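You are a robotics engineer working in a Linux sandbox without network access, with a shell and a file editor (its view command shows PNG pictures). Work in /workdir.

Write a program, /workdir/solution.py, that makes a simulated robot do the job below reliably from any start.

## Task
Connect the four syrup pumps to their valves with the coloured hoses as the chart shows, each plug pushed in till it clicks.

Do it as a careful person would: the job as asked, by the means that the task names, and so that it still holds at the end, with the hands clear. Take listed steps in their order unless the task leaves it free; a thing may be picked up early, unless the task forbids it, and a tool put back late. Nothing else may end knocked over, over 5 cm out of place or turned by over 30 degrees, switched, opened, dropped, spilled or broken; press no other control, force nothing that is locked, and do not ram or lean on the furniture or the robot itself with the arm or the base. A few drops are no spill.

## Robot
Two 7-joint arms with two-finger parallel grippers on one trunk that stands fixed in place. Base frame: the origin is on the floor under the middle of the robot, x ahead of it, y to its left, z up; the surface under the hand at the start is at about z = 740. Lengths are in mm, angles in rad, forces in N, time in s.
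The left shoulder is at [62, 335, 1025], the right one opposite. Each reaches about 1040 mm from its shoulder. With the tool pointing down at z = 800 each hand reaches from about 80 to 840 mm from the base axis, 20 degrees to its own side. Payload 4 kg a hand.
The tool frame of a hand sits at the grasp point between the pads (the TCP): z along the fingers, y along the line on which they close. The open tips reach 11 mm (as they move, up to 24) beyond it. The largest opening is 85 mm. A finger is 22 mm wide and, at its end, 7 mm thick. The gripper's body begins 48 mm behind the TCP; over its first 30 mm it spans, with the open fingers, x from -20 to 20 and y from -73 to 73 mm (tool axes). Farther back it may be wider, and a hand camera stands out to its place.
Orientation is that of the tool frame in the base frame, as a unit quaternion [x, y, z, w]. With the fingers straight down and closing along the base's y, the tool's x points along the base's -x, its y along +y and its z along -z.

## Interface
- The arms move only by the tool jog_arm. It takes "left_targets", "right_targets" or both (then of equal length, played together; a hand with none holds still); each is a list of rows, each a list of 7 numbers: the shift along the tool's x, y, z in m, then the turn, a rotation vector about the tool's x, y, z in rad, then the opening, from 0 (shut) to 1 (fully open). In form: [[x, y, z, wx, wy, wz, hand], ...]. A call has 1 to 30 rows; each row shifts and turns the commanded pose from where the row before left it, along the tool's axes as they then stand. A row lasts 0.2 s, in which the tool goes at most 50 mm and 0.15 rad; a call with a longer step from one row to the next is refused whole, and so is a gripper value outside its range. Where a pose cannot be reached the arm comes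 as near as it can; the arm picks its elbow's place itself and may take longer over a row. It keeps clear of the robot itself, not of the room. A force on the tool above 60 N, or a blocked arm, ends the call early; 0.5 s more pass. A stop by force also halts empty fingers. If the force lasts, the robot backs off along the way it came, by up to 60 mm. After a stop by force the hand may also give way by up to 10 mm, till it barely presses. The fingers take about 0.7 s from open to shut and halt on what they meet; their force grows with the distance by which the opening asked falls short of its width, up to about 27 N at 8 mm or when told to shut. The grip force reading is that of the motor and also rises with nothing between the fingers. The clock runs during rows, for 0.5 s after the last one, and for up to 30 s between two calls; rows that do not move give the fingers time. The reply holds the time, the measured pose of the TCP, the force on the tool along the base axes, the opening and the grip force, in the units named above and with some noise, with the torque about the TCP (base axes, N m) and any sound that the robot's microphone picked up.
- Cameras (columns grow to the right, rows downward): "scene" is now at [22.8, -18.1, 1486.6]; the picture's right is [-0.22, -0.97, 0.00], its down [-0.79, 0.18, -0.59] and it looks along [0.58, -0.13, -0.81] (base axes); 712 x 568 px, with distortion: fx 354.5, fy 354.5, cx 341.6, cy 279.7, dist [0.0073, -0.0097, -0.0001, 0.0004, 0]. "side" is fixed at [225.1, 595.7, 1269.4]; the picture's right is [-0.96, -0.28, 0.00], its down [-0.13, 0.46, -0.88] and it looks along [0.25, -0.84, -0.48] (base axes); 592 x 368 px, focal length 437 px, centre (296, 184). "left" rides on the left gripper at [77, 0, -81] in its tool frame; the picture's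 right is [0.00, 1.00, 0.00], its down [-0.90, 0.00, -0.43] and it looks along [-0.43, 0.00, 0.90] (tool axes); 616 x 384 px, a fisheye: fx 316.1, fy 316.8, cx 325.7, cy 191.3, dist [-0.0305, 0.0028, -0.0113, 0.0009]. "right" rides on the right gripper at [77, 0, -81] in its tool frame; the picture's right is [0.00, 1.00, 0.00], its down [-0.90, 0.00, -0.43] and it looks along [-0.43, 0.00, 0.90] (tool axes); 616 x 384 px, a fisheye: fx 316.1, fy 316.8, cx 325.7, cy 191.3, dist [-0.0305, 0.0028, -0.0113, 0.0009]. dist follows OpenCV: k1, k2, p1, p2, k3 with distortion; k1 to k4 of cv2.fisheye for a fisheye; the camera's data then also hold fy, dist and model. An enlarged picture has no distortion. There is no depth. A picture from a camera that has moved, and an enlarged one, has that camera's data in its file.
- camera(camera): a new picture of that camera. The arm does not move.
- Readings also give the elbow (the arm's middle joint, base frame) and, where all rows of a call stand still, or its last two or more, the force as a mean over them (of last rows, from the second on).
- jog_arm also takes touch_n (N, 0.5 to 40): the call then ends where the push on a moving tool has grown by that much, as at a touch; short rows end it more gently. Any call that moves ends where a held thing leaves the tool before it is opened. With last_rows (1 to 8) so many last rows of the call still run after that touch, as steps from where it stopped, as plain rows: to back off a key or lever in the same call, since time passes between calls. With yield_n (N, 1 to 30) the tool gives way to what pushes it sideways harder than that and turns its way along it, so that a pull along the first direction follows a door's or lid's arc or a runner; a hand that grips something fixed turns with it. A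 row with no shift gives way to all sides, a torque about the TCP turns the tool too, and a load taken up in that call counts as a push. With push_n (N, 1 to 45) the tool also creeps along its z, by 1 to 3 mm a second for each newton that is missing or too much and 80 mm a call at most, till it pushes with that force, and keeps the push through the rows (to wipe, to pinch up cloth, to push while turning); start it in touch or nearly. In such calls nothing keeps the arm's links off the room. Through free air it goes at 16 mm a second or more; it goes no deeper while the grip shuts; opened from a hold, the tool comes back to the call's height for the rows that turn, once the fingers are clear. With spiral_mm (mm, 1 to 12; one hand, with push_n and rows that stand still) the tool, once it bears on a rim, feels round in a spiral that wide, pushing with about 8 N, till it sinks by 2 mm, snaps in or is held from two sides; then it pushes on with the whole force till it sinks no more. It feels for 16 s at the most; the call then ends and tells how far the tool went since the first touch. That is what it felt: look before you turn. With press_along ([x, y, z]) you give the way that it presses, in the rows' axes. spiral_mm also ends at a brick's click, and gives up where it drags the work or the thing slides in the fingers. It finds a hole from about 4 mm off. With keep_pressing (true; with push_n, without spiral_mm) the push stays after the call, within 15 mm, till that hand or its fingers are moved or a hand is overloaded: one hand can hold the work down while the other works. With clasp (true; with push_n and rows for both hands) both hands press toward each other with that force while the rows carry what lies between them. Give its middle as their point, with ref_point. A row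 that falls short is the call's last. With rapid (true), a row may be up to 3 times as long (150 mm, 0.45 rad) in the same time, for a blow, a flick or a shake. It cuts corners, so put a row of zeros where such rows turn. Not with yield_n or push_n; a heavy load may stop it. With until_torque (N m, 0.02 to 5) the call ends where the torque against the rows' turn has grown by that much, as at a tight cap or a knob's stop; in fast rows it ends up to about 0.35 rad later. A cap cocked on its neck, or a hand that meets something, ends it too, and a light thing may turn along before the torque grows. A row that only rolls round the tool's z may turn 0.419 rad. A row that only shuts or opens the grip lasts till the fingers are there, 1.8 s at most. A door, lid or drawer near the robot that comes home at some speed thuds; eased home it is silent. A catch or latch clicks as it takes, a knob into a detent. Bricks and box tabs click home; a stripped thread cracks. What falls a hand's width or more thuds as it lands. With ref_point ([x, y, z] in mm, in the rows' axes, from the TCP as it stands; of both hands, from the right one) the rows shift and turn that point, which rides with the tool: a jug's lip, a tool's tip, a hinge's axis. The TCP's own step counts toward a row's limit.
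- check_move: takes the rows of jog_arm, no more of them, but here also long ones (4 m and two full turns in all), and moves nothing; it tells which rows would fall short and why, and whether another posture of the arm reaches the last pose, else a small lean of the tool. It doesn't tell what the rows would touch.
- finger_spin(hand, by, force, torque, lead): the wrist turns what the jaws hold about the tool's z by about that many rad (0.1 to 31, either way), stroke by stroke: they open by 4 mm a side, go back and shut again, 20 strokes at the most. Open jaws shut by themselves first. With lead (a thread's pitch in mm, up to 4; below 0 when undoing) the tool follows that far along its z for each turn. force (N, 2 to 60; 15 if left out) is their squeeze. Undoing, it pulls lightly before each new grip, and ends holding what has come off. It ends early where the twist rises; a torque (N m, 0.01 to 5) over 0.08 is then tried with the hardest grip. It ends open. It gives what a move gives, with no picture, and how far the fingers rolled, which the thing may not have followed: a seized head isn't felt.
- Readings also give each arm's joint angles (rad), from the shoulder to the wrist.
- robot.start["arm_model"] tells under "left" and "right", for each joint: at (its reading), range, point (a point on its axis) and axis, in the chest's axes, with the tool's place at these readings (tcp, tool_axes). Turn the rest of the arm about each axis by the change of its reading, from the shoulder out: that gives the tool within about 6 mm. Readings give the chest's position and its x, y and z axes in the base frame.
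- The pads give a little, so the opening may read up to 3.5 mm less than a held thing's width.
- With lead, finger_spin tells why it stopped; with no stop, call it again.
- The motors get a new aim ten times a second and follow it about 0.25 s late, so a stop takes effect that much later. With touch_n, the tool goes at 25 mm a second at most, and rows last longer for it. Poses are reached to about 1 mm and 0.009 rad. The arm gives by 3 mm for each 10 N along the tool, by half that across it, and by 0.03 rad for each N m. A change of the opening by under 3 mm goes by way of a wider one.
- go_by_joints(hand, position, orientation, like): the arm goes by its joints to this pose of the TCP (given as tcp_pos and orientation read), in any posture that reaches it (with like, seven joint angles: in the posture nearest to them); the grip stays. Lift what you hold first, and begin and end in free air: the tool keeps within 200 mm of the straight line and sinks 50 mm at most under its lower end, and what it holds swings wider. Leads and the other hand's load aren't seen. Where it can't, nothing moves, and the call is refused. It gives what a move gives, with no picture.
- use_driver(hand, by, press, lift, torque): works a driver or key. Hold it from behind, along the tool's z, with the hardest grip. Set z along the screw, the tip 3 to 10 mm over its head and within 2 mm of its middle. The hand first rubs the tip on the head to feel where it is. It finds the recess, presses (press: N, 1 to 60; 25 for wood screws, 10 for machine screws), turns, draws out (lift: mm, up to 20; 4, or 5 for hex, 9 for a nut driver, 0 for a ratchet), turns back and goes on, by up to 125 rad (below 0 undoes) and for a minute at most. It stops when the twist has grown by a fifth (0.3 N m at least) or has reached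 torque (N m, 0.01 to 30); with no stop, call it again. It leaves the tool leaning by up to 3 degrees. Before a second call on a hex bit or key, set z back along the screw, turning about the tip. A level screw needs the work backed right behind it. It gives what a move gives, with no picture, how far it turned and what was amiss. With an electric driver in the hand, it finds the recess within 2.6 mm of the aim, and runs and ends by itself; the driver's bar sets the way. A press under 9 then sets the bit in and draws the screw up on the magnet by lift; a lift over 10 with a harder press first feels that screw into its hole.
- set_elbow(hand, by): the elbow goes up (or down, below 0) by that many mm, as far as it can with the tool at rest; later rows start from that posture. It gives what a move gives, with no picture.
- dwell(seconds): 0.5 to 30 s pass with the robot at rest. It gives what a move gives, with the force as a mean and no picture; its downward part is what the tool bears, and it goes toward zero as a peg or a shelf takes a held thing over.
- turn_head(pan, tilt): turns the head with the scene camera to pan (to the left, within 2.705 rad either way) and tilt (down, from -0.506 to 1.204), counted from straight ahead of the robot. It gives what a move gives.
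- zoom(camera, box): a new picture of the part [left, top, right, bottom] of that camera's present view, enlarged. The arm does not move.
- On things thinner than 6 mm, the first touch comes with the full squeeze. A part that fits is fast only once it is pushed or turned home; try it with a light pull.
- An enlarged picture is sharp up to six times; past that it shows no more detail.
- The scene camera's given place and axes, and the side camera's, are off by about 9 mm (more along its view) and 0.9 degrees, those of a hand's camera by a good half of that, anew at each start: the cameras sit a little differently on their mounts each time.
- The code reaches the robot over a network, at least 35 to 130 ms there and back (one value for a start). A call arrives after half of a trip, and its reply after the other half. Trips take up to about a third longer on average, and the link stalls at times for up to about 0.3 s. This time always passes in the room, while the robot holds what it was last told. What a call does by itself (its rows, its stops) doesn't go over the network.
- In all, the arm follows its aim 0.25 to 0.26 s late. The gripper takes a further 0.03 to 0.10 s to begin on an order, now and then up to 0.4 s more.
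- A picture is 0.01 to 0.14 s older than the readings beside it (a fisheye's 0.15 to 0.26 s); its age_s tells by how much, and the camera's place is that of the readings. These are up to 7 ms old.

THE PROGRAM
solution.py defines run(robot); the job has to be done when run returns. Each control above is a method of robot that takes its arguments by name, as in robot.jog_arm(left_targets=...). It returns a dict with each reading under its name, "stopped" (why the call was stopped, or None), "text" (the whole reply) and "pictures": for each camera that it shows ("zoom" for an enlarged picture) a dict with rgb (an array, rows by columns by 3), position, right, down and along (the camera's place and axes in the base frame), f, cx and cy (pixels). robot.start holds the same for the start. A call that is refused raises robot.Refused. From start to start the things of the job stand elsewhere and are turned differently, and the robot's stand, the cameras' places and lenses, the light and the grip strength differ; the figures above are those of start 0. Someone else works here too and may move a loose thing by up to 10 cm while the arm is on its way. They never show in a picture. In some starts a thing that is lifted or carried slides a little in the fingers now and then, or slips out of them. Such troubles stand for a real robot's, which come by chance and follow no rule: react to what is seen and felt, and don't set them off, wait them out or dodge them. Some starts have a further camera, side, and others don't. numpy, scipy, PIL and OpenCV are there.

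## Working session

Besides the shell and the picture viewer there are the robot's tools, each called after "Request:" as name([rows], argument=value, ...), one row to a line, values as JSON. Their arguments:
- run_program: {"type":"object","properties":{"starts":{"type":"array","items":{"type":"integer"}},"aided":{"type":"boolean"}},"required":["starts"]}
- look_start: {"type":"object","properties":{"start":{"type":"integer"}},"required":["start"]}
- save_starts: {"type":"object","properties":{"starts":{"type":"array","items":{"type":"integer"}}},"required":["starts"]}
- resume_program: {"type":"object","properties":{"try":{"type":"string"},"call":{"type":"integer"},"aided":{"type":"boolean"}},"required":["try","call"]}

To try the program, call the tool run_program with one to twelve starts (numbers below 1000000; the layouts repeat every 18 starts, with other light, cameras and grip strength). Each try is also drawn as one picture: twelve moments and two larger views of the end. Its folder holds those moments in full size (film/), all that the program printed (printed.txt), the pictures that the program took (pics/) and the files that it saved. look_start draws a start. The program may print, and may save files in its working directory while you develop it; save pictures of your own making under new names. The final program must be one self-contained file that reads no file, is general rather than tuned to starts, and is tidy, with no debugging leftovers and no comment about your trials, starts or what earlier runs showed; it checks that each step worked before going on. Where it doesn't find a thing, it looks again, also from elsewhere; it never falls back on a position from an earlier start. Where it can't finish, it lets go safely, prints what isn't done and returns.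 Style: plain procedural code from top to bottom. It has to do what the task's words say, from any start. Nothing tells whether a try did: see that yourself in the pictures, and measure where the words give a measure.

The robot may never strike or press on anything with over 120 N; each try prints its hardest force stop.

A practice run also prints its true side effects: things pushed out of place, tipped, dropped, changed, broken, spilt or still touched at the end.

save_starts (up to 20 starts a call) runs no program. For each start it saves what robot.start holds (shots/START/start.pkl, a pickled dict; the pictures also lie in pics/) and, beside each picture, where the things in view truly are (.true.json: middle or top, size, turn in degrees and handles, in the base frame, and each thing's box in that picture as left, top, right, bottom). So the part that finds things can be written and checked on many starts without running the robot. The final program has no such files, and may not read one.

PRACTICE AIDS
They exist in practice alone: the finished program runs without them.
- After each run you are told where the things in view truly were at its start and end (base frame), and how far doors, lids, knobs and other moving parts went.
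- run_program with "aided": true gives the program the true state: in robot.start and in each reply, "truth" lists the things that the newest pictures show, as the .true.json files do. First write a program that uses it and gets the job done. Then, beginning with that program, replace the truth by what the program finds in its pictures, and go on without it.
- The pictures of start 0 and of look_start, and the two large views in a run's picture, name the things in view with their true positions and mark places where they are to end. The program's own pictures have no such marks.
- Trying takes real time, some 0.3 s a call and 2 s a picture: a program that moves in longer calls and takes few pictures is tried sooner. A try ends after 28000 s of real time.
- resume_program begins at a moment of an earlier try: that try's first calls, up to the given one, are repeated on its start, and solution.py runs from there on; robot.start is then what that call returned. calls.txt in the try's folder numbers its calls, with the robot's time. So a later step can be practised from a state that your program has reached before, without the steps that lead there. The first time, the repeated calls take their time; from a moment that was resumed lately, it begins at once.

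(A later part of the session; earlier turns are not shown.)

View /workdir/v/a.png

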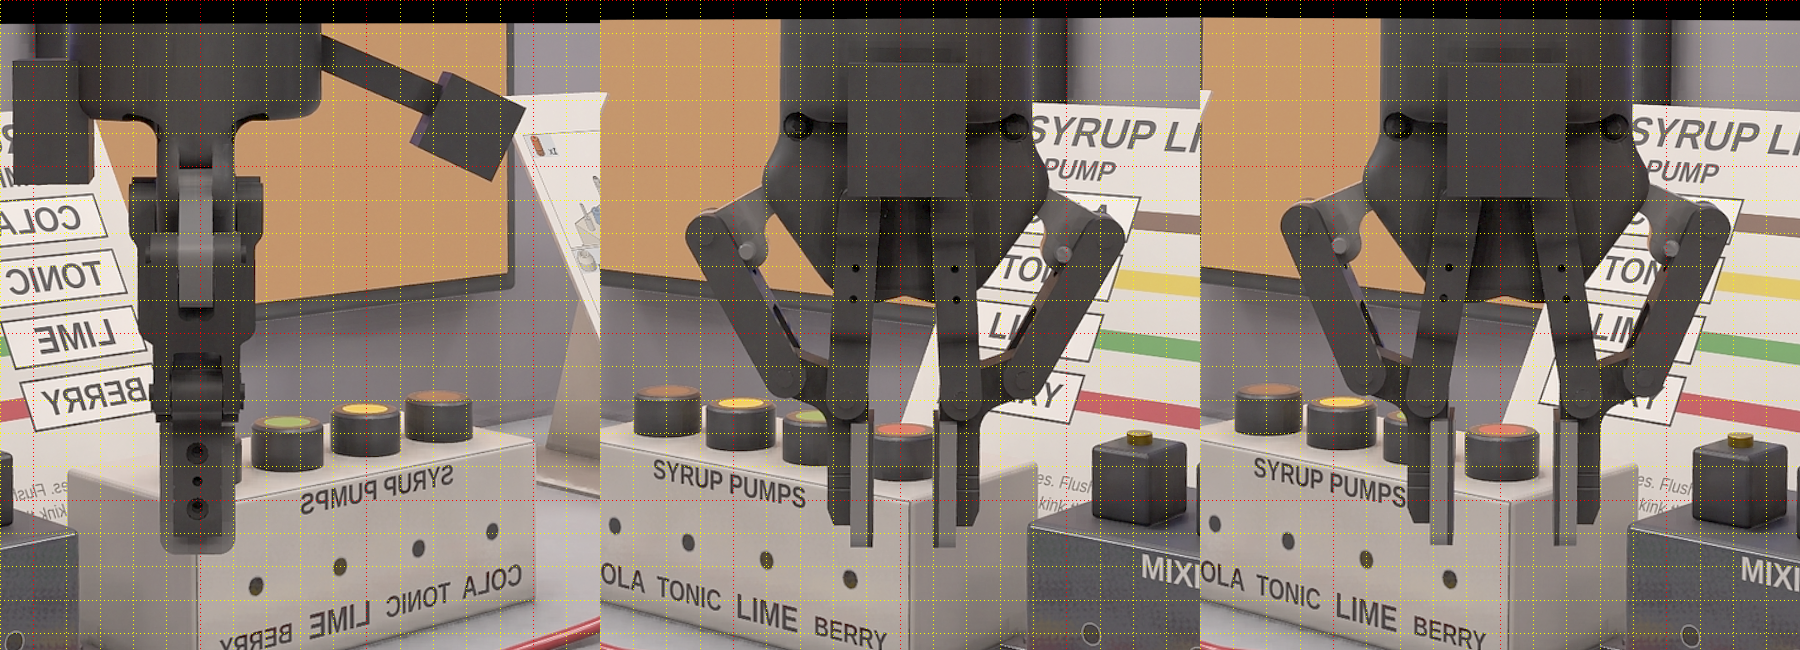

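Request:
run_program(starts=[112,209,213,216,115,117,3,8,12,16], aided=true)

```text
start 112: the program ran to its end; ended at 43 s after 43 calls; force stops 0; side effects: none; picture: runs/010_start112/film.png
truly, at the start (base frame, mm): brown hose middle [487.0, 88.0, 745.0]; brown plug middle [498.0, 347.0, 749.0], turned -2.0 degrees; brown plug middle [476.0, -171.0, 749.0], turned 178.0 degrees; yellow hose middle [640.0, 48.0, 745.0]; yellow plug middle [653.0, 307.0, 749.0], turned -3.0 degrees; yellow plug middle [626.0, -211.0, 749.0], turned 177.0 degrees; green hose middle [424.0, 76.0, 745.0]; green plug middle [437.0, 334.0, 749.0], turned -3.0 degrees; green plug middle [411.0, -183.0, 749.0], turned 177.0 degrees; red hose middle [560.0, 47.0, 745.0]; red plug middle [588.0, 305.0, 749.0], turned -6.0 degrees; red plug middle [532.0, -210.0, 749.0], turned 174.0 degrees
truly, at the end (base frame, mm): brown hose middle [487.0, 88.0, 745.0]; brown plug middle [498.0, 347.0, 749.0], turned -2.0 degrees; brown plug middle [476.0, -171.0, 749.0], turned 178.0 degrees; yellow hose middle [640.0, 48.0, 745.0]; yellow plug middle [653.0, 307.0, 749.0], turned -3.0 degrees; yellow plug middle [626.0, -211.0, 749.0], turned 177.0 degrees; green hose middle [424.0, 76.0, 745.0]; green plug middle [437.0, 334.0, 749.0], turned -3.0 degrees; green plug middle [411.0, -183.0, 749.0], turned 177.0 degrees; red hose middle [560.0, 47.0, 745.0]; red plug middle [588.0, 305.0, 749.0], turned -6.0 degrees; red plug middle [532.0, -210.0, 749.0], turned 174.0 degrees; scrap tray middle [650.0, 500.0, 754.0], turned -90.0 degrees; thumb nut middle [580.0, 636.0, 832.0], turned -90.0 degrees; clamp plate middle [580.0, 700.0, 820.0], turned -90.0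 degrees
left 0.24444985 [677. 160. 740.   0.]
right 0.60604995 [ 684.5 -140.   740.     0. ]

start 209: the program ran to its end; ended at 45 s after 43 calls; force stops 0; side effects: none; picture: runs/010_start209/film.png
truly, at the start (base frame, mm): brown hose middle [368.0, 47.0, 745.0]; brown plug middle [349.0, 305.0, 749.0], turned 4.0 degrees; brown plug middle [386.0, -211.0, 749.0], turned -176.0 degrees; yellow hose middle [458.0, 47.0, 745.0]; yellow plug middle [432.0, 305.0, 749.0], turned 6.0 degrees; yellow plug middle [484.0, -210.0, 749.0], turned -174.0 degrees; green hose middle [297.0, 81.0, 745.0]; green plug middle [296.0, 340.0, 749.0], turned 0.0 degrees; green plug middle [298.0, -178.0, 749.0], turned -180.0 degrees; red hose middle [485.0, -69.0, 747.0]; red plug middle [400.0, 178.0, 749.0], turned 14.0 degrees; red plug middle [527.0, -325.0, 749.0], turned -166.0 degrees
truly, at the end (base frame, mm): brown hose middle [368.0, 47.0, 745.0]; brown plug middle [349.0, 305.0, 749.0], turned 4.0 degrees; brown plug middle [386.0, -211.0, 749.0], turned -176.0 degrees; yellow hose middle [458.0, 47.0, 745.0]; yellow plug middle [432.0, 305.0, 749.0], turned 6.0 degrees; yellow plug middle [484.0, -210.0, 749.0], turned -174.0 degrees; green hose middle [297.0, 81.0, 745.0]; green plug middle [296.0, 340.0, 749.0], turned 0.0 degrees; green plug middle [298.0, -178.0, 749.0], turned -180.0 degrees; red hose middle [485.0, -69.0, 747.0]; red plug middle [400.0, 178.0, 749.0], turned 14.0 degrees; red plug middle [527.0, -325.0, 749.0], turned -166.0 degrees; thumb nut middle [480.0, 586.0, 832.0], turned -90.0 degrees; scrap tray middle [550.0, 450.0, 754.0], turned -90.0 degrees; clamp plate middle [480.0, 650.0, 820.0],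 turned -90.0 degrees
left 0.55073595 [574.5 112.5 740.    0. ]
right 0.86655116 [ 592.  -197.5  740.     0. ]

start 213: the program ran to its end; ended at 42 s after 43 calls; force stops 0; side effects: none; picture: runs/010_start213/film.png
truly, at the start (base frame, mm): brown hose middle [405.0, 45.0, 745.0]; brown plug middle [438.0, 302.0, 749.0], turned -7.0 degrees; brown plug middle [372.0, -211.0, 749.0], turned 173.0 degrees; yellow hose middle [515.0, 46.0, 745.0]; yellow plug middle [556.0, 302.0, 749.0], turned -10.0 degrees; yellow plug middle [476.0, -210.0, 749.0], turned 171.0 degrees; green hose middle [326.0, -37.0, 745.0]; green plug middle [366.0, 219.0, 749.0], turned -9.0 degrees; green plug middle [286.0, -293.0, 749.0], turned 171.0 degrees; red hose middle [548.0, -45.0, 745.0]; red plug middle [576.0, 213.0, 749.0], turned -5.0 degrees; red plug middle [518.0, -302.0, 749.0], turned 174.0 degrees; hose chart middle [823.0, -47.0, 873.0], turned -91.0 degrees
truly, at the end (base frame, mm): brown hose middle [405.0, 45.0, 745.0]; brown plug middle [438.0, 302.0, 749.0], turned -7.0 degrees; brown plug middle [372.0, -211.0, 749.0], turned 173.0 degrees; yellow hose middle [515.0, 46.0, 745.0]; yellow plug middle [556.0, 302.0, 749.0], turned -10.0 degrees; yellow plug middle [476.0, -210.0, 749.0], turned 171.0 degrees; green hose middle [326.0, -37.0, 745.0]; green plug middle [366.0, 219.0, 749.0], turned -9.0 degrees; green plug middle [286.0, -293.0, 749.0], turned 171.0 degrees; red hose middle [548.0, -45.0, 745.0]; red plug middle [576.0, 213.0, 749.0], turned -5.0 degrees; red plug middle [518.0, -302.0, 749.0], turned 174.0 degrees; scrap tray middle [550.0, 450.0, 754.0], turned -90.0 degrees; thumb nut middle [480.0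, 586.0, 832.0], turned -90.0 degrees
left 0.79687494 [587. 115. 740.   0.]
right 0.72281116 [ 589.5 -182.5  740.     0. ]

start 216: the program ran to its end; ended at 61 s after 44 calls; force stops 0; side effects: none; picture: runs/010_start216/film.png
truly, at the start (base frame, mm): brown hose middle [480.0, -94.0, 745.0]; brown plug middle [515.0, 163.0, 749.0], turned -8.0 degrees; brown plug middle [445.0, -350.0, 749.0], turned 172.0 degrees; yellow hose middle [550.0, -146.0, 745.0]; yellow plug middle [566.0, 113.0, 749.0], turned -3.0 degrees; yellow plug middle [535.0, -404.0, 749.0], turned 177.0 degrees; green hose middle [391.0, -211.0, 745.0]; green plug middle [385.0, 48.0, 749.0], turned 1.0 degrees; green plug middle [396.0, -470.0, 749.0], turned -179.0 degrees; red hose middle [508.0, -207.0, 745.0]; red plug middle [528.0, 51.0, 749.0], turned -5.0 degrees; red plug middle [488.0, -465.0, 749.0], turned 176.0 degrees; scrap tray middle [600.0, 300.0, 754.0], turned -90.0 degrees; thumb nut middle [530.0, 436.0, 832.0], turned -90.0 degrees
truly, at the end (base frame, mm): brown hose middle [480.0, -94.0, 745.0]; brown plug middle [515.0, 163.0, 749.0], turned -8.0 degrees; brown plug middle [445.0, -350.0, 749.0], turned 172.0 degrees; yellow hose middle [550.0, -146.0, 745.0]; yellow plug middle [566.0, 113.0, 749.0], turned -3.0 degrees; yellow plug middle [535.0, -404.0, 749.0], turned 177.0 degrees; green hose middle [391.0, -211.0, 745.0]; green plug middle [385.0, 48.0, 749.0], turned 1.0 degrees; green plug middle [396.0, -470.0, 749.0], turned -179.0 degrees; red hose middle [508.0, -207.0, 745.0]; red plug middle [528.0, 51.0, 749.0], turned -5.0 degrees; red plug middle [488.0, -465.0, 749.0], turned 176.0 degrees; scrap tray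 middle [600.0, 300.0, 754.0], turned -90.0 degrees; thumb nut middle [530.0, 436.0, 832.0], turned -90.0 degrees
left 0.5867518 [634.5 -37.5 740.    0. ]
right 0.8182497 [ 637.  -352.5  740.     0. ]

start 115: the program ran to its end; ended at 60 s after 44 calls; force stops 0; side effects: none; picture: runs/010_start115/film.png
truly, at the start (base frame, mm): brown hose middle [366.0, -141.0, 745.0]; brown plug middle [368.0, 118.0, 749.0], turned 0.0 degrees; brown plug middle [364.0, -400.0, 749.0], turned 180.0 degrees; yellow hose middle [547.0, -209.0, 745.0]; yellow plug middle [556.0, 50.0, 749.0], turned -2.0 degrees; yellow plug middle [537.0, -468.0, 749.0], turned 178.0 degrees; green hose middle [308.0, -131.0, 745.0]; green plug middle [295.0, 128.0, 749.0], turned 3.0 degrees; green plug middle [321.0, -389.0, 749.0], turned -177.0 degrees; red hose middle [428.0, -233.0, 745.0]; red plug middle [481.0, 21.0, 749.0], turned -12.0 degrees; red plug middle [374.0, -486.0, 749.0], turned 168.0 degrees
truly, at the end (base frame, mm): brown hose middle [366.0, -141.0, 745.0]; brown plug middle [368.0, 118.0, 749.0], turned 0.0 degrees; brown plug middle [364.0, -400.0, 749.0], turned 180.0 degrees; yellow hose middle [547.0, -209.0, 745.0]; yellow plug middle [556.0, 50.0, 749.0], turned -2.0 degrees; yellow plug middle [537.0, -468.0, 749.0], turned 178.0 degrees; green hose middle [308.0, -131.0, 745.0]; green plug middle [295.0, 128.0, 749.0], turned 3.0 degrees; green plug middle [321.0, -389.0, 749.0], turned -177.0 degrees; red hose middle [428.0, -233.0, 745.0]; red plug middle [481.0, 21.0, 749.0], turned -12.0 degrees; red plug middle [374.0, -486.0, 749.0], turned 168.0 degrees; scrap tray middle [550.0, 300.0, 754.0], turned -90.0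 degrees; thumb nut middle [480.0, 436.0, 832.0], turned -90.0 degrees; water valve middle [480.0, 468.0, 795.0], turned -90.0 degrees; clamp plate middle [480.0, 500.0, 820.0], turned -90.0 degrees
left 0.63169634 [587. -40. 740.   0.]
right 0.9601265 [ 584.5 -345.   740.     0. ]

start 117: the program ran to its end; ended at 60 s after 44 calls; force stops 0; side effects: none; picture: runs/010_start117/film.png
truly, at the start (base frame, mm): brown hose middle [563.0, -41.0, 750.0]; brown plug middle [523.0, 215.0, 750.0], turned -171.0 degrees; brown plug middle [608.0, -297.0, 750.0], turned 11.0 degrees; yellow hose middle [457.0, -37.0, 745.0]; yellow plug middle [405.0, 217.0, 749.0], turned 11.0 degrees; yellow plug middle [509.0, -291.0, 749.0], turned -168.0 degrees; green hose middle [345.0, -193.0, 745.0]; green plug middle [346.0, 66.0, 749.0], turned 0.0 degrees; green plug middle [344.0, -452.0, 749.0], turned 180.0 degrees; red hose middle [554.0, -144.0, 745.0]; red plug middle [472.0, 98.0, 749.0], turned 24.0 degrees; red plug middle [594.0, -401.0, 749.0], turned -177.0 degrees
truly, at the end (base frame, mm): brown hose middle [563.0, -41.0, 750.0]; brown plug middle [523.0, 215.0, 750.0], turned -171.0 degrees; brown plug middle [608.0, -297.0, 750.0], turned 11.0 degrees; yellow hose middle [457.0, -37.0, 745.0]; yellow plug middle [405.0, 217.0, 749.0], turned 11.0 degrees; yellow plug middle [509.0, -291.0, 749.0], turned -168.0 degrees; green hose middle [345.0, -193.0, 745.0]; green plug middle [346.0, 66.0, 749.0], turned 0.0 degrees; green plug middle [344.0, -452.0, 749.0], turned 180.0 degrees; red hose middle [554.0, -144.0, 745.0]; red plug middle [472.0, 98.0, 749.0], turned 24.0 degrees; red plug middle [594.0, -401.0, 749.0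], turned -177.0 degrees; scrap tray middle [600.0, 350.0, 754.0], turned -90.0 degrees
left 0.5714285 [632.  15. 740.   0.]
right 0.8546047 [ 632.  -292.5  740.     0. ]

start 3: the program ran to its end; ended at 46 s after 43 calls; force stops 0; side effects: none; picture: runs/010_start3/film.png
truly, at the start (base frame, mm): brown hose middle [577.0, -28.0, 757.0]; brown plug middle [529.0, 227.0, 750.0], turned -85.0 degrees; brown plug middle [668.0, -271.0, 749.0], turned 115.0 degrees; yellow hose middle [606.0, -92.0, 745.0]; yellow plug middle [620.0, 167.0, 749.0], turned -3.0 degrees; yellow plug middle [592.0, -350.0, 749.0], turned 177.0 degrees; green hose middle [428.0, -122.0, 745.0]; green plug middle [414.0, 137.0, 749.0], turned 3.0 degrees; green plug middle [441.0, -380.0, 749.0], turned -177.0 degrees; red hose middle [456.0, 9.0, 745.0]; red plug middle [395.0, 261.0, 749.0], turned 13.0 degrees; red plug middle [516.0, -243.0, 749.0], turned -167.0 degrees
truly, at the end (base frame, mm): brown hose middle [577.0, -28.0, 757.0]; brown plug middle [529.0, 227.0, 750.0], turned -85.0 degrees; brown plug middle [668.0, -271.0, 749.0], turned 115.0 degrees; yellow hose middle [606.0, -92.0, 745.0]; yellow plug middle [620.0, 167.0, 749.0], turned -3.0 degrees; yellow plug middle [592.0, -350.0, 749.0], turned 177.0 degrees; green hose middle [428.0, -122.0, 745.0]; green plug middle [414.0, 137.0, 749.0], turned 3.0 degrees; green plug middle [441.0, -380.0, 749.0], turned -177.0 degrees; red hose middle [456.0, 9.0, 745.0]; red plug middle [395.0, 261.0, 749.0], turned 13.0 degrees; red plug middle [516.0, -243.0, 749.0], turned -167.0 degrees; scrap tray middle [650.0, 400.0, 754.0], turned -90.0 degrees; thumb nut middle [580.0,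 536.0, 832.0], turned -90.0 degrees
left 0.5846404 [682.  60. 740.   0.]
right 0.9278347 [ 689.5 -240.   740.     0. ]

start 8: the program ran to its end; ended at 57 s after 44 calls; force stops 0; side effects: none; picture: runs/010_start8/film.png
truly, at the start (base frame, mm): brown hose middle [403.0, -147.0, 745.0]; brown plug middle [408.0, 112.0, 749.0], turned 0.0 degrees; brown plug middle [397.0, -406.0, 749.0], turned 179.0 degrees; yellow hose middle [454.0, -53.0, 748.0]; yellow plug middle [400.0, 201.0, 749.0], turned 12.0 degrees; yellow plug middle [519.0, -302.0, 750.0], turned -163.0 degrees; green hose middle [358.0, -34.0, 745.0]; green plug middle [382.0, 224.0, 749.0], turned -5.0 degrees; green plug middle [333.0, -292.0, 749.0], turned 175.0 degrees; red hose middle [471.0, -85.0, 746.0]; red plug middle [526.0, 168.0, 751.0], turned 166.0 degrees; red plug middle [435.0, -342.0, 751.0], turned -4.0 degrees; hose chart middle [823.0, -122.0, 873.0], turned -87.0 degrees
truly, at the end (base frame, mm): brown hose middle [403.0, -147.0, 745.0]; brown plug middle [408.0, 112.0, 749.0], turned 0.0 degrees; brown plug middle [397.0, -406.0, 749.0], turned 179.0 degrees; yellow hose middle [454.0, -53.0, 748.0]; yellow plug middle [400.0, 201.0, 749.0], turned 12.0 degrees; yellow plug middle [519.0, -302.0, 750.0], turned -163.0 degrees; green hose middle [358.0, -34.0, 745.0]; green plug middle [382.0, 224.0, 749.0], turned -5.0 degrees; green plug middle [333.0, -292.0, 749.0], turned 175.0 degrees; red hose middle [471.0, -85.0, 746.0]; red plug middle [526.0, 168.0, 751.0], turned 166.0 degrees; red plug middle [435.0, -342.0, 751.0], turned -4.0 degrees; scrap tray middle [550.0, 350.0, 754.0], turned -90.0 degrees; thumb nut middle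 [480.0, 486.0, 832.0], turned -90.0 degrees; clamp plate middle [480.0, 550.0, 820.0], turned -90.0 degrees
left 0.5959821 [579.5  10.  740.    0. ]
right 0.8538977 [ 587. -290.  740.    0.]

start 12: the program ran to its end; ended at 49 s after 44 calls; force stops 0; side effects: none; picture: runs/010_start12/film.png
truly, at the start (base frame, mm): brown hose middle [332.0, -79.0, 745.0]; brown plug middle [384.0, 175.0, 749.0], turned -12.0 degrees; brown plug middle [280.0, -332.0, 749.0], turned 168.0 degrees; yellow hose middle [467.0, -77.0, 753.0]; yellow plug middle [455.0, 183.0, 750.0], turned -87.0 degrees; yellow plug middle [454.0, -338.0, 750.0], turned 85.0 degrees; green hose middle [329.0, -20.0, 747.0]; green plug middle [380.0, 237.0, 749.0], turned -6.0 degrees; green plug middle [331.0, -279.0, 749.0], turned 174.0 degrees; red hose middle [478.0, 4.0, 745.0]; red plug middle [567.0, 247.0, 749.0], turned -21.0 degrees; red plug middle [398.0, -241.0, 749.0], turned 164.0 degrees; scrap tray middle [550.0, 350.0, 754.0], turned -90.0 degrees
truly, at the end (base frame, mm): brown hose middle [332.0, -79.0, 745.0]; brown plug middle [384.0, 175.0, 749.0], turned -12.0 degrees; brown plug middle [280.0, -332.0, 749.0], turned 168.0 degrees; yellow hose middle [467.0, -77.0, 753.0]; yellow plug middle [455.0, 183.0, 750.0], turned -87.0 degrees; yellow plug middle [454.0, -338.0, 750.0], turned 85.0 degrees; green hose middle [329.0, -20.0, 747.0]; green plug middle [380.0, 237.0, 749.0], turned -6.0 degrees; green plug middle [331.0, -279.0, 749.0], turned 174.0 degrees; red hose middle [478.0, 4.0, 745.0]; red plug middle [567.0, 247.0, 749.0], turned -21.0 degrees; red plug middle [398.0, -241.0, 749.0], turned 164.0 degrees; scrap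 tray middle [550.0, 350.0, 754.0], turned -90.0 degrees; thumb nut middle [480.0, 486.0, 832.0], turned -90.0 degrees; clamp plate middle [480.0, 550.0, 820.0], turned -90.0 degrees
left 0.64732134 [584.5   5.  740.    0. ]
right 1.0 [ 584.5 -287.5  740.     0. ]

start 16: the program ran to its end; ended at 55 s after 44 calls; force stops 0; side effects: none; picture: runs/010_start16/film.png
truly, at the start (base frame, mm): brown hose middle [439.0, -163.0, 745.0]; brown plug middle [448.0, 96.0, 749.0], turned -2.0 degrees; brown plug middle [429.0, -422.0, 749.0], turned 178.0 degrees; yellow hose middle [604.0, -22.0, 745.0]; yellow plug middle [651.0, 234.0, 749.0], turned -8.0 degrees; yellow plug middle [582.0, -279.0, 749.0], turned 172.0 degrees; green hose middle [361.0, -139.0, 745.0]; green plug middle [377.0, 119.0, 749.0], turned -4.0 degrees; green plug middle [344.0, -398.0, 749.0], turned 176.0 degrees; red hose middle [407.0, -5.0, 747.0]; red plug middle [346.0, 245.0, 751.0], turned 12.0 degrees; red plug middle [443.0, -263.0, 749.0], turned -170.0 degrees
truly, at the end (base frame, mm): brown hose middle [439.0, -163.0, 745.0]; brown plug middle [448.0, 96.0, 749.0], turned -2.0 degrees; brown plug middle [429.0, -422.0, 749.0], turned 178.0 degrees; yellow hose middle [604.0, -22.0, 745.0]; yellow plug middle [651.0, 234.0, 749.0], turned -8.0 degrees; yellow plug middle [582.0, -279.0, 749.0], turned 172.0 degrees; green hose middle [361.0, -139.0, 745.0]; green plug middle [377.0, 119.0, 749.0], turned -4.0 degrees; green plug middle [344.0, -398.0, 749.0], turned 176.0 degrees; red hose middle [407.0, -5.0, 747.0]; red plug middle [346.0, 245.0, 751.0], turned 12.0 degrees; red plug middle [443.0, -263.0, 749.0], turned -170.0 degrees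; scrap tray middle [600.0, 350.0, 754.0], turned -90.0 degrees; thumb nut middle [530.0, 486.0, 832.0], turned -90.0 degrees; water valve middle [530.0, 518.0, 795.0], turned -90.0 degrees
left 0.56919634 [642.    2.5 740.    0. ]
right 0.963776 [ 639.5 -295.   740.     0. ]
```

```bash
cd /workdir; ls; ls src runs; for f in src/*.py; do echo "#### $f"; cat $f; done; cat build.sh
```

```text
__pycache__
base.py
build.sh
dev_collect.py
dev_log.py
dev_x.py
geo.py
ikt.py
lib.py
mont.py
pics
runs
shots
solution.py
src
start0
t1.py
t2.py
t3.py
t4.py
t5.py
t6.py
v
runs:
002_start0
003_start0
004_start0
005_start0
008_start2
008_start203
009_start6
010_start112
010_start115
010_start117
010_start12
010_start16
010_start209
010_start213
010_start216
010_start3
010_start8

src:
10_head.py
20_motion.py
30_camera.py
40_boxes.py
90_main.py
#### src/10_head.py
"""Connect the four syrup pumps to their valves with the coloured hoses, as the chart shows.

The hand cameras find the two boxes, are calibrated on the sockets and read the chart.
Then, hose by hose, each hand takes one plug, and the plugs are pushed in till they click.
Lengths are in mm, angles in rad, places in the base frame unless a name says otherwise.
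"""
import itertools

import cv2
import numpy as np
from scipy import ndimage
from scipy.optimize import least_squares, linear_sum_assignment, minimize
from scipy.spatial.transform import Rotation

HANDS = ("left", "right")
SIDE = {"left": 1.0, "right": -1.0}
UP = np.array([0.0, 0.0, 1.0])

# Hue ranges (degrees) and least saturation of the hoses, once the table is made grey.
COLOURS = {"brown": (9, 36, 0.24), "yellow": (38, 75, 0.27), "green": (80, 160, 0.24), "red": (-25, 8, 0.33)}

# The boxes. A box's frame starts on the table under the middle of its front; x goes inward.
PITCH = 55.0
SLOTS = PITCH * np.array([1.5, 0.5, -0.5, -1.5])
SOCKET_HEIGHT = 45.0
SOCKET_RADIUS = 4.5
BOX_SIZE = (100.0, 230.0, 90.0)
CAP_INSET = 48.0
CAP_HEIGHT = {"left": 108.0, "right": 120.0}

state = {}
#### src/20_motion.py


# ---------------------------------------------------------------- moving

def turn(axis, angle):
    return Rotation.from_euler(axis, angle).as_matrix()


def heading(yaw):
    return np.array([np.cos(yaw), np.sin(yaw), 0.0])


def tool_axes(yaw, lean=0.0, roll=0.0):
    """The tool pointing down, camera behind it as seen along yaw; lean tips the fingers forward, roll to the left."""
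    return turn("z", yaw) @ turn("x", roll) @ turn("y", np.pi - lean)


def measured(hand):
    reply = state["reply"]
    return np.array(reply[hand + "_tcp_pos"], float), Rotation.from_quat(reply[hand + "_orientation"]).as_matrix()


def force(hand):
    return np.array(state["reply"][hand + "_wrist_force"], float)


def width(hand):
    return state["reply"][hand + "_grip_width"]


def resync(hand):
    """Take the measured pose for the commanded one, keeping count of whole turns."""
    place, axes = measured(hand)
    roll, tip, yaw = Rotation.from_matrix(axes @ turn("y", np.pi)).as_euler("ZXY")[[1, 2, 0]]
    before = state["aim"][hand][3]
    state["aim"][hand] = np.r_[place, before + wrap(yaw - before), -tip, roll]


def wrap(angle):
    return (angle + np.pi) % (2 * np.pi) - np.pi


def jog(robot, rows, **options):
    """One jog_arm call; notes the reply and what was heard."""
    reply = robot.jog_arm(**{hand + "_targets": np.array(r).tolist() for hand, r in rows.items()}, **options)
    state["reply"] = reply
    state["heard"] += " " + str(reply.get("heard") or "")
    return reply


def move(robot, goals, step=40.0, **options):
    """Move hands together in straight lines to goals (x, y, z, yaw, lean, roll). True if they got there."""
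    goals = {hand: np.array(goal, float) for hand, goal in goals.items()}
    ways = {hand: goals[hand] - state["aim"][hand] for hand in goals}
    count = int(np.ceil(max(max(np.linalg.norm(w[:3]) / step, np.abs(w[3:]).sum() / 0.14, 1) for w in ways.values())))
    rows = {}
    for hand, way in ways.items():
        poses = [state["aim"][hand] + way * k / count for k in range(count + 1)] + [goals[hand]]
        rows[hand] = []
        for a, b in zip(poses, poses[1:]):
            back = tool_axes(*a[3:]).T
            spin = Rotation.from_matrix(back @ tool_axes(*b[3:])).as_rotvec()
            rows[hand].append([*(back @ (b - a)[:3] / 1000), *spin, state["grip"][hand]])
    for first in range(0, count + 1, 30):
        reply = jog(robot, {hand: r[first:first + 30] for hand, r in rows.items()}, **options)
        for hand in goals:
            state["aim"][hand] = goals[hand] - ways[hand] * max(0, count - first - 30) / count
        if reply["stopped"]:
            break
    arrived = not reply["stopped"]
    for hand in goals:
        before = state["aim"][hand]
        resync(hand)
        off = state["aim"][hand] - before
        if reply["stopped"] or np.linalg.norm(off[:3]) > 8 or np.abs(off[3:]).max() > 0.06:
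            arrived = False
        elif np.linalg.norm(force(hand)) < 2.5:
            state["aim"][hand] = before + 0.3 * off
        else:
            state["aim"][hand] = before
    return arrived


def shifted(hand, by):
    return state["aim"][hand] + np.r_[by, 0, 0, 0]


def set_grip(robot, hands, opening):
    """Set the opening of these hands, in mm."""
    for hand in hands:
        state["grip"][hand] = min(1.0, opening / 85.0)
    if jog(robot, {hand: [[0] * 6 + [state["grip"][hand]]] * 2 for hand in hands})["stopped"]:
        for hand in hands:
            resync(hand)


def pose_for_camera(hand, target, yaw, lean, distance, row=0.0):
    """The tool pose from which the hand camera sees target at that distance, row rad above the picture's middle."""
    axes = tool_axes(yaw, lean)
    place, along = state["mount"][hand]
    sight = axes @ turn("y", row) @ along
    return np.r_[target - distance * sight - axes @ place, yaw, lean, 0.0]


def rest_pose(hand):
    return np.array([420.0, SIDE[hand] * 220.0, state["table"] + 330.0, SIDE[hand] * 0.2, 0.0, 0.0])


def take_posture(robot, hand):
    """Go to the rest pose with the elbow out and the wrist free to turn outward."""
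    goal = rest_pose(hand)
    like = [0.1, 0.4, -0.6, 1.5, 0.25, 1.3, 2.45] if hand == "left" else [-0.2, 0.4, -0.7, 1.5, 0.25, 1.3, 2.35]
    joints = np.array(state["reply"][hand + "_joint angles"])
    if np.abs(joints - like).max() > 1.2:
        state["reply"] = robot.go_by_joints(hand=hand, position=goal[:3].tolist(), like=like,
                                            orientation=Rotation.from_matrix(tool_axes(*goal[3:])).as_quat().tolist())
        state["aim"][hand] = goal
        resync(hand)
    return move(robot, {hand: goal})
#### src/30_camera.py


# ---------------------------------------------------------------- pictures

def view_of(picture, fix):
    """A picture with its camera's pose, corrected by fix: a shift and a turn in the camera's own axes."""
    axes = np.stack([picture["right"], picture["down"], picture["along"]], 1).astype(float)
    return dict(picture, origin=np.array(picture["position"], float) + axes @ fix[:3],
                axes=axes @ Rotation.from_rotvec(fix[3:]).as_matrix())


def project(view, points):
    """Pixel (column, row) of each point."""
    local = (np.asarray(points, float) - view["origin"]) @ view["axes"]
    if view.get("model") == "fisheye":
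        off = np.maximum(np.hypot(local[..., 0], local[..., 1]), 1e-9)
        angle = np.minimum(np.arctan2(off, local[..., 2]), 1.4)
        scale = angle * np.polyval([*view["dist"][::-1], 1.0], angle ** 2) / off
    else:
        scale = 1 / np.maximum(local[..., 2], 1.0)
    return np.stack([view["cx"] + view["f"] * local[..., 0] * scale,
                     view["cy"] + view.get("fy", view["f"]) * local[..., 1] * scale], -1)


def sample(view, points, image=None):
    """What the picture shows at a grid of points in space; black outside the picture."""
    pixels = project(view, points).astype(np.float32)
    return cv2.remap(view["rgb"] if image is None else image, pixels[..., 0], pixels[..., 1], cv2.INTER_LINEAR)


def grid(origin, first, second, rows, columns):
    return origin + np.multiply.outer(rows, first)[:, None] + np.multiply.outer(columns, second)[None]


def look(robot, hand, points=None):
    """A picture of that hand's camera; with points, the enlarged part that holds them."""
    if points is None:
        return view_of(robot.camera(camera=hand)["pictures"][hand], state["fix"][hand])
    place, axes = measured(hand)
    lens = state["lens"][hand]
    pixels = project(dict(lens, origin=place + axes @ lens["origin"], axes=axes @ lens["axes"]), points)
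    size = np.array(lens["rgb"].shape[1::-1])
    low = np.clip(pixels.min(0), 0, size - 40)
    high = np.clip(pixels.max(0), low + 39, size - 1)
    box = [int(v) for v in (*low, *high)]
    return view_of(robot.zoom(camera=hand, box=box)["pictures"]["zoom"], state["fix"][hand])


def grey_of(rgb):
    """The colour of the table: the middle one of the nearly grey, well lit pixels."""
    pixels = rgb[::3, ::3].reshape(-1, 3).astype(float)
    top = pixels.max(1)
    plain = pixels[(top > 70) & (top < 250) & (pixels.min(1) > 0.7 * top)]
    return np.median(plain, 0) if len(plain) > 50 else np.full(3, 200.0)


def hsv_of(rgb, grey):
    """Hue (degrees, -60 to 300), saturation and brightness, all measured against the grey."""
    hsv = cv2.cvtColor((rgb / grey).astype(np.float32), cv2.COLOR_RGB2HSV)
    return (hsv[..., 0] + 60) % 360 - 60, hsv[..., 1], hsv[..., 2]


def colour_masks(rgb, grey):
    hue, saturation, value = hsv_of(rgb, grey)
    return {name: (hue >= low) & (hue <= high) & (saturation > least) & (value > 0.25)
            for name, (low, high, least) in COLOURS.items()}


def disc(radius):
    span = np.arange(-int(radius), int(radius) + 1)
    return (np.hypot(span[:, None], span) <= radius).astype(np.uint8)


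def mean_over(image, inner, outer):
    """Mean of the image over a ring round each pixel."""
    span = np.arange(-int(outer), int(outer) + 1)
    distance = np.hypot(span[:, None], span)
    ring = ((distance >= inner) & (distance <= outer)).astype(np.float32)
    return cv2.filter2D(image.astype(np.float32), -1, ring / ring.sum())
#### src/40_boxes.py


# ---------------------------------------------------------------- the boxes

def box_points(box, local):
    """Points given in the frame of a box (x, y, z, yaw), in the base frame."""
    return np.asarray(local, float) @ turn("z", box[3]).T + box[:3]


def sockets_of(box):
    return box_points(box, [[0, y, SOCKET_HEIGHT] for y in SLOTS])


def along_row(image, cell):
    """For each pixel, the image at the four places of a row of sockets centred there."""
    return np.array([np.roll(image, int(round(y / cell)), 1) for y in SLOTS])


def spot_box(view, hand):
    """Rough pose and score of a box from its row of four caps: coloured buttons (pumps) or brass knobs (valves)."""
    grey = grey_of(view["rgb"])
    centre = np.array([700.0, 0.0, state["table"] + CAP_HEIGHT[hand]])
    cell = PITCH / 22
    best = (0.0, None)
    for yaw in np.radians(np.arange(-20, 21, 5)):
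        points = grid(centre, heading(yaw), heading(yaw + np.pi / 2), np.arange(-320, 320, cell), np.arange(-700, 700, cell))
        rgb = sample(view, points)
        hue, saturation, value = hsv_of(rgb, grey)
        dark = (value < 0.62) & (saturation * value < 0.12) & (value > 0)
        if hand == "left":
            kinds = [mean_over(m, 0, 9 / cell) for m in colour_masks(rgb, grey).values()]
            cap = np.max(kinds, 0) * mean_over(dark, 13 / cell, 17 / cell)
            variety = np.sum([along_row(kind, cell).max(0) > 0.5 for kind in kinds], 0) >= 3
        else:
            brass = (hue > 12) & (hue < 60) & (saturation * value > 0.15)
            cap = mean_over(brass, 0, 5.5 / cell) * mean_over(dark, 10 / cell, 15 / cell) ** 2
            variety = True
        caps = along_row(cap, cell)
        score = (caps.min(0) + caps.mean(0)) / 2 * (caps.min(0) > 0.05) * variety
        at = np.unravel_index(score.argmax(), score.shape)
        if score[at] > best[0]:
            best = (score[at], np.r_[points[at][:2] - CAP_INSET * heading(yaw)[:2], state["table"], yaw])
    return best
#### src/90_main.py


# ---------------------------------------------------------------- the job

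def begin(robot):
    state.update(reply=robot.start, heard="", table=740.0, aim={}, grip={}, fix={}, lens={}, mount={}, box={})
    for hand in HANDS:
        state["aim"][hand] = np.zeros(6)
        resync(hand)
        state["grip"][hand] = min(1.0, width(hand) / 85.0)
        state["fix"][hand] = np.zeros(6)
        place, axes = measured(hand)
        lens = view_of(robot.start["pictures"][hand], state["fix"][hand])
        state["lens"][hand] = dict(lens, origin=axes.T @ (lens["origin"] - place), axes=axes.T @ lens["axes"])
        state["mount"][hand] = (state["lens"][hand]["origin"], state["lens"][hand]["axes"][:, 2])
#!/bin/bash
cd /workdir; cat src/[0-9]*.py "$@" > solution.py; python3 -m py_compile solution.py
```

```bash
cd /workdir; cat lib.py; cat dev_log.py; cat dev_collect.py; cat mont.py
```

```text
import glob, json, pickle, os, sys
exec(''.join(open(f).read() for f in sorted(glob.glob('/workdir/src/[0-9]*.py'))))
from PIL import Image
np.set_printoptions(precision=2, suppress=True, linewidth=170)
def loadpic(path):
    p = json.load(open(path[:-4] + '.json')); p['rgb'] = np.array(Image.open(path).convert('RGB')); return p
def save(name, ims, cols=4):
    ims = [np.dstack([i]*3) if i.ndim == 2 else i for i in ims]
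    h = max(i.shape[0] for i in ims); w = max(i.shape[1] for i in ims)
    W = np.zeros((h*((len(ims)+cols-1)//cols), w*min(cols, len(ims)), 3), np.uint8)
    for k, i in enumerate(ims): W[k//cols*h:k//cols*h+i.shape[0], k%cols*w:k%cols*w+i.shape[1]] = i
    Image.fromarray(W).save('/workdir/v/' + name + '.png')
state['table'] = 740.0
def calls(run):
    d = glob.glob(f'/workdir/runs/{run}*')[0] if not os.path.isdir(run) else run
    f = open(d + '/calls.pkl', 'rb'); out = []
    while True:
        try: name, kw, r, who = pickle.load(f)
        except EOFError: return out
        r['pictures'] = {c: dict(p, rgb=cv2.imdecode(p['rgb'], 1)) for c, p in r['pictures'].items()}
        out.append((name, kw, r, who))


# ================= development only =================
import pickle as _pickle, sys as _sys
np.set_printoptions(precision=1, suppress=True, linewidth=170)
class _Log:
    def __init__(self, robot):
        self._r = robot; self.start = robot.start; self.Refused = robot.Refused; self._n = 0; self._f = open('log.txt', 'w'); self._rec = open('calls.pkl', 'wb')
        self._keep('start', {}, robot.start, '')
    def _keep(self, name, kw, r, who):
        r = dict(r); r.pop('text', None)
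        r['pictures'] = {c: dict(p, rgb=cv2.imencode('.png', p['rgb'])[1]) for c, p in (r.get('pictures') or {}).items()}
        _pickle.dump((name, kw, r, who), self._rec); self._rec.flush()
    def __getattr__(self, name):
        def call(**kw):
            fr = _sys._getframe(1); who = []
            while fr and len(who) < 4 and fr.f_code.co_name != 'run':
                if fr.f_code.co_name not in ('jog', '<listcomp>', '<dictcomp>'): who.append(fr.f_code.co_name)
                fr = fr.f_back
            who = '<'.join(who)
            r = getattr(self._r, name)(**kw); self._n += 1
            self._keep(name, kw, r, who)
            s = f"{self._n} {name} [{who}] {({k: v for k, v in kw.items() if not k.endswith('_targets') and k not in ('orientation','like','position')}) or ''}"
            for h in HANDS:
                if h + '_tcp_pos' in r and (h + '_targets' in kw or kw.get('hand') == h):
                    e = Rotation.from_matrix(Rotation.from_quat(r[h + '_orientation']).as_matrix() @ turn('y', np.pi)).as_euler('ZXY', degrees=True)
                    s += f"\n     {r['clock']} {h[0]} {r[h+'_tcp_pos']} ylr {e[0]:.0f} {-e[2]:.0f} {e[1]:.0f} F {r[h+'_wrist_force']} w {r[h+'_grip_width']} g {r[h+'_grasp_force']} q {np.round(r[h+'_joint angles'],2).tolist()}"
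            if r.get('stopped'): s += '\n     STOP ' + r['stopped']
            if r.get('heard'): s += '\n     HEARD ' + str(r['heard'])
            extra = [l for l in r['text'].split('\n') if not l.startswith(('left_', 'right_', 'clock', 'chest', 'head', 'left joints', 'right joints', 'stopped', 'heard', 'taken')) and 'it has an f' not in l]
            if extra: s += '\n     ' + str(extra)
            self._f.write(s + '\n'); self._f.flush()
            return r
        return call
_run = run
def run(robot):
    log = _Log(robot)
    global print
    import builtins
    def print(*a):
        builtins.print(*a); log._f.write('>> ' + ' '.join(map(str, a)) + '\n'); log._f.flush()
    _run(log)

def run(robot):
    begin(robot)
    things = robot.start['truth']
    things = things['things'] if isinstance(things, dict) else things
    for hand in HANDS:
        take_posture(robot, hand)
    aims = {h: np.array([680.0, y, 845.0]) for h, y in (('left', 90), ('right', -270))}
    move(robot, {h: pose_for_camera(h, aims[h], SIDE[h] * 0.05, 0.3, 420, 0.1) for h in HANDS})
    for hand in HANDS:
        score, box = spot_box(look(robot, hand), hand)
        state['box'][hand] = box
        print(hand, score, box)
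    for hand, other in (HANDS, HANDS[::-1]):
        move(robot, {other: rest_pose(other) + [0, SIDE[other] * 130, 0, 0, 0, 0]})
        box = state['box'][hand]; s = SIDE[hand]
        for yaw, lean, dist, row in ((0.05, 0.5, 220, 0.05), (0.75, 0.45, 240, 0.05), (0.4, 0.25, 330, 0.0), (0.05, 0.0, 240, -0.05)):
            move(robot, {hand: pose_for_camera(hand, sockets_of(box).mean(0), box[3] + s * yaw, lean, dist, row)})
            look(robot, hand, box_points(box, [[0, y, z] for y in (-112, 112) for z in (0, 70)]))
        if hand == 'left':
            mid = (state['box']['left'][:3] + state['box']['right'][:3]) / 2 + [215, 0, 165]
            move(robot, {hand: pose_for_camera(hand, mid, 0.0, 0.7, 420, 0.1)})
            look(robot, hand)
            look(robot, hand, mid + np.array([[0, y, z] for y in (-220, 220) for z in (-100, 100)]))
    mid = (state['box']['left'][:3] + state['box']['right'][:3]) / 2
    move(robot, {h: [mid[0] - 188, mid[1] + SIDE[h] * 190, 1140, SIDE[h] * 0.05, 0, 0] for h in HANDS})
    for h in HANDS:
        look(robot, h)
        look(robot, h, mid + np.array([[x, SIDE[h] * y, 0] for x in (-350, 50) for y in (-40, 190, 420)]))
    for colour in ('brown', 'yellow', 'red', 'green'):
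        plugs = sorted([t['centre'] for t in things if t['name'] == colour + ' plug'], key=lambda c: -c[1])
        if len(plugs) != 2: continue
        move(robot, {h: [c[0], c[1], 900, SIDE[h] * 1.57, 0.14, 0] for h, c in zip(HANDS, plugs)})
        for h, c in zip(HANDS, plugs):
            look(robot, h, np.array(c) + np.array([[x, y, 0] for x in (-60, 60) for y in (-60, 60)]))
import sys
from PIL import Image, ImageDraw
out, cols = sys.argv[1], int(sys.argv[2])
sc = 1.0
fs = sys.argv[3:]
if fs[0].startswith('x'): sc = float(fs[0][1:]); fs = fs[1:]
ims = [Image.open(f).convert('RGB') for f in fs]
ims = [i.resize((int(i.width*sc), int(i.height*sc)), Image.LANCZOS) for i in ims]
w = max(i.width for i in ims)
rows = [ims[i:i+cols] for i in range(0, len(ims), cols)]
hs = [max(i.height for i in r) for r in rows]
W = Image.new('RGB', (w*cols, sum(hs)))
d = ImageDraw.Draw(W); k = 0
for j, r in enumerate(rows):
    for i, im in enumerate(r):
        W.paste(im, (i*w, sum(hs[:j]))); d.text((i*w+2, sum(hs[:j])+2), '/'.join(fs[k].split('/')[-3::2]), fill=(255,0,255)); k += 1
W.save(out)
```

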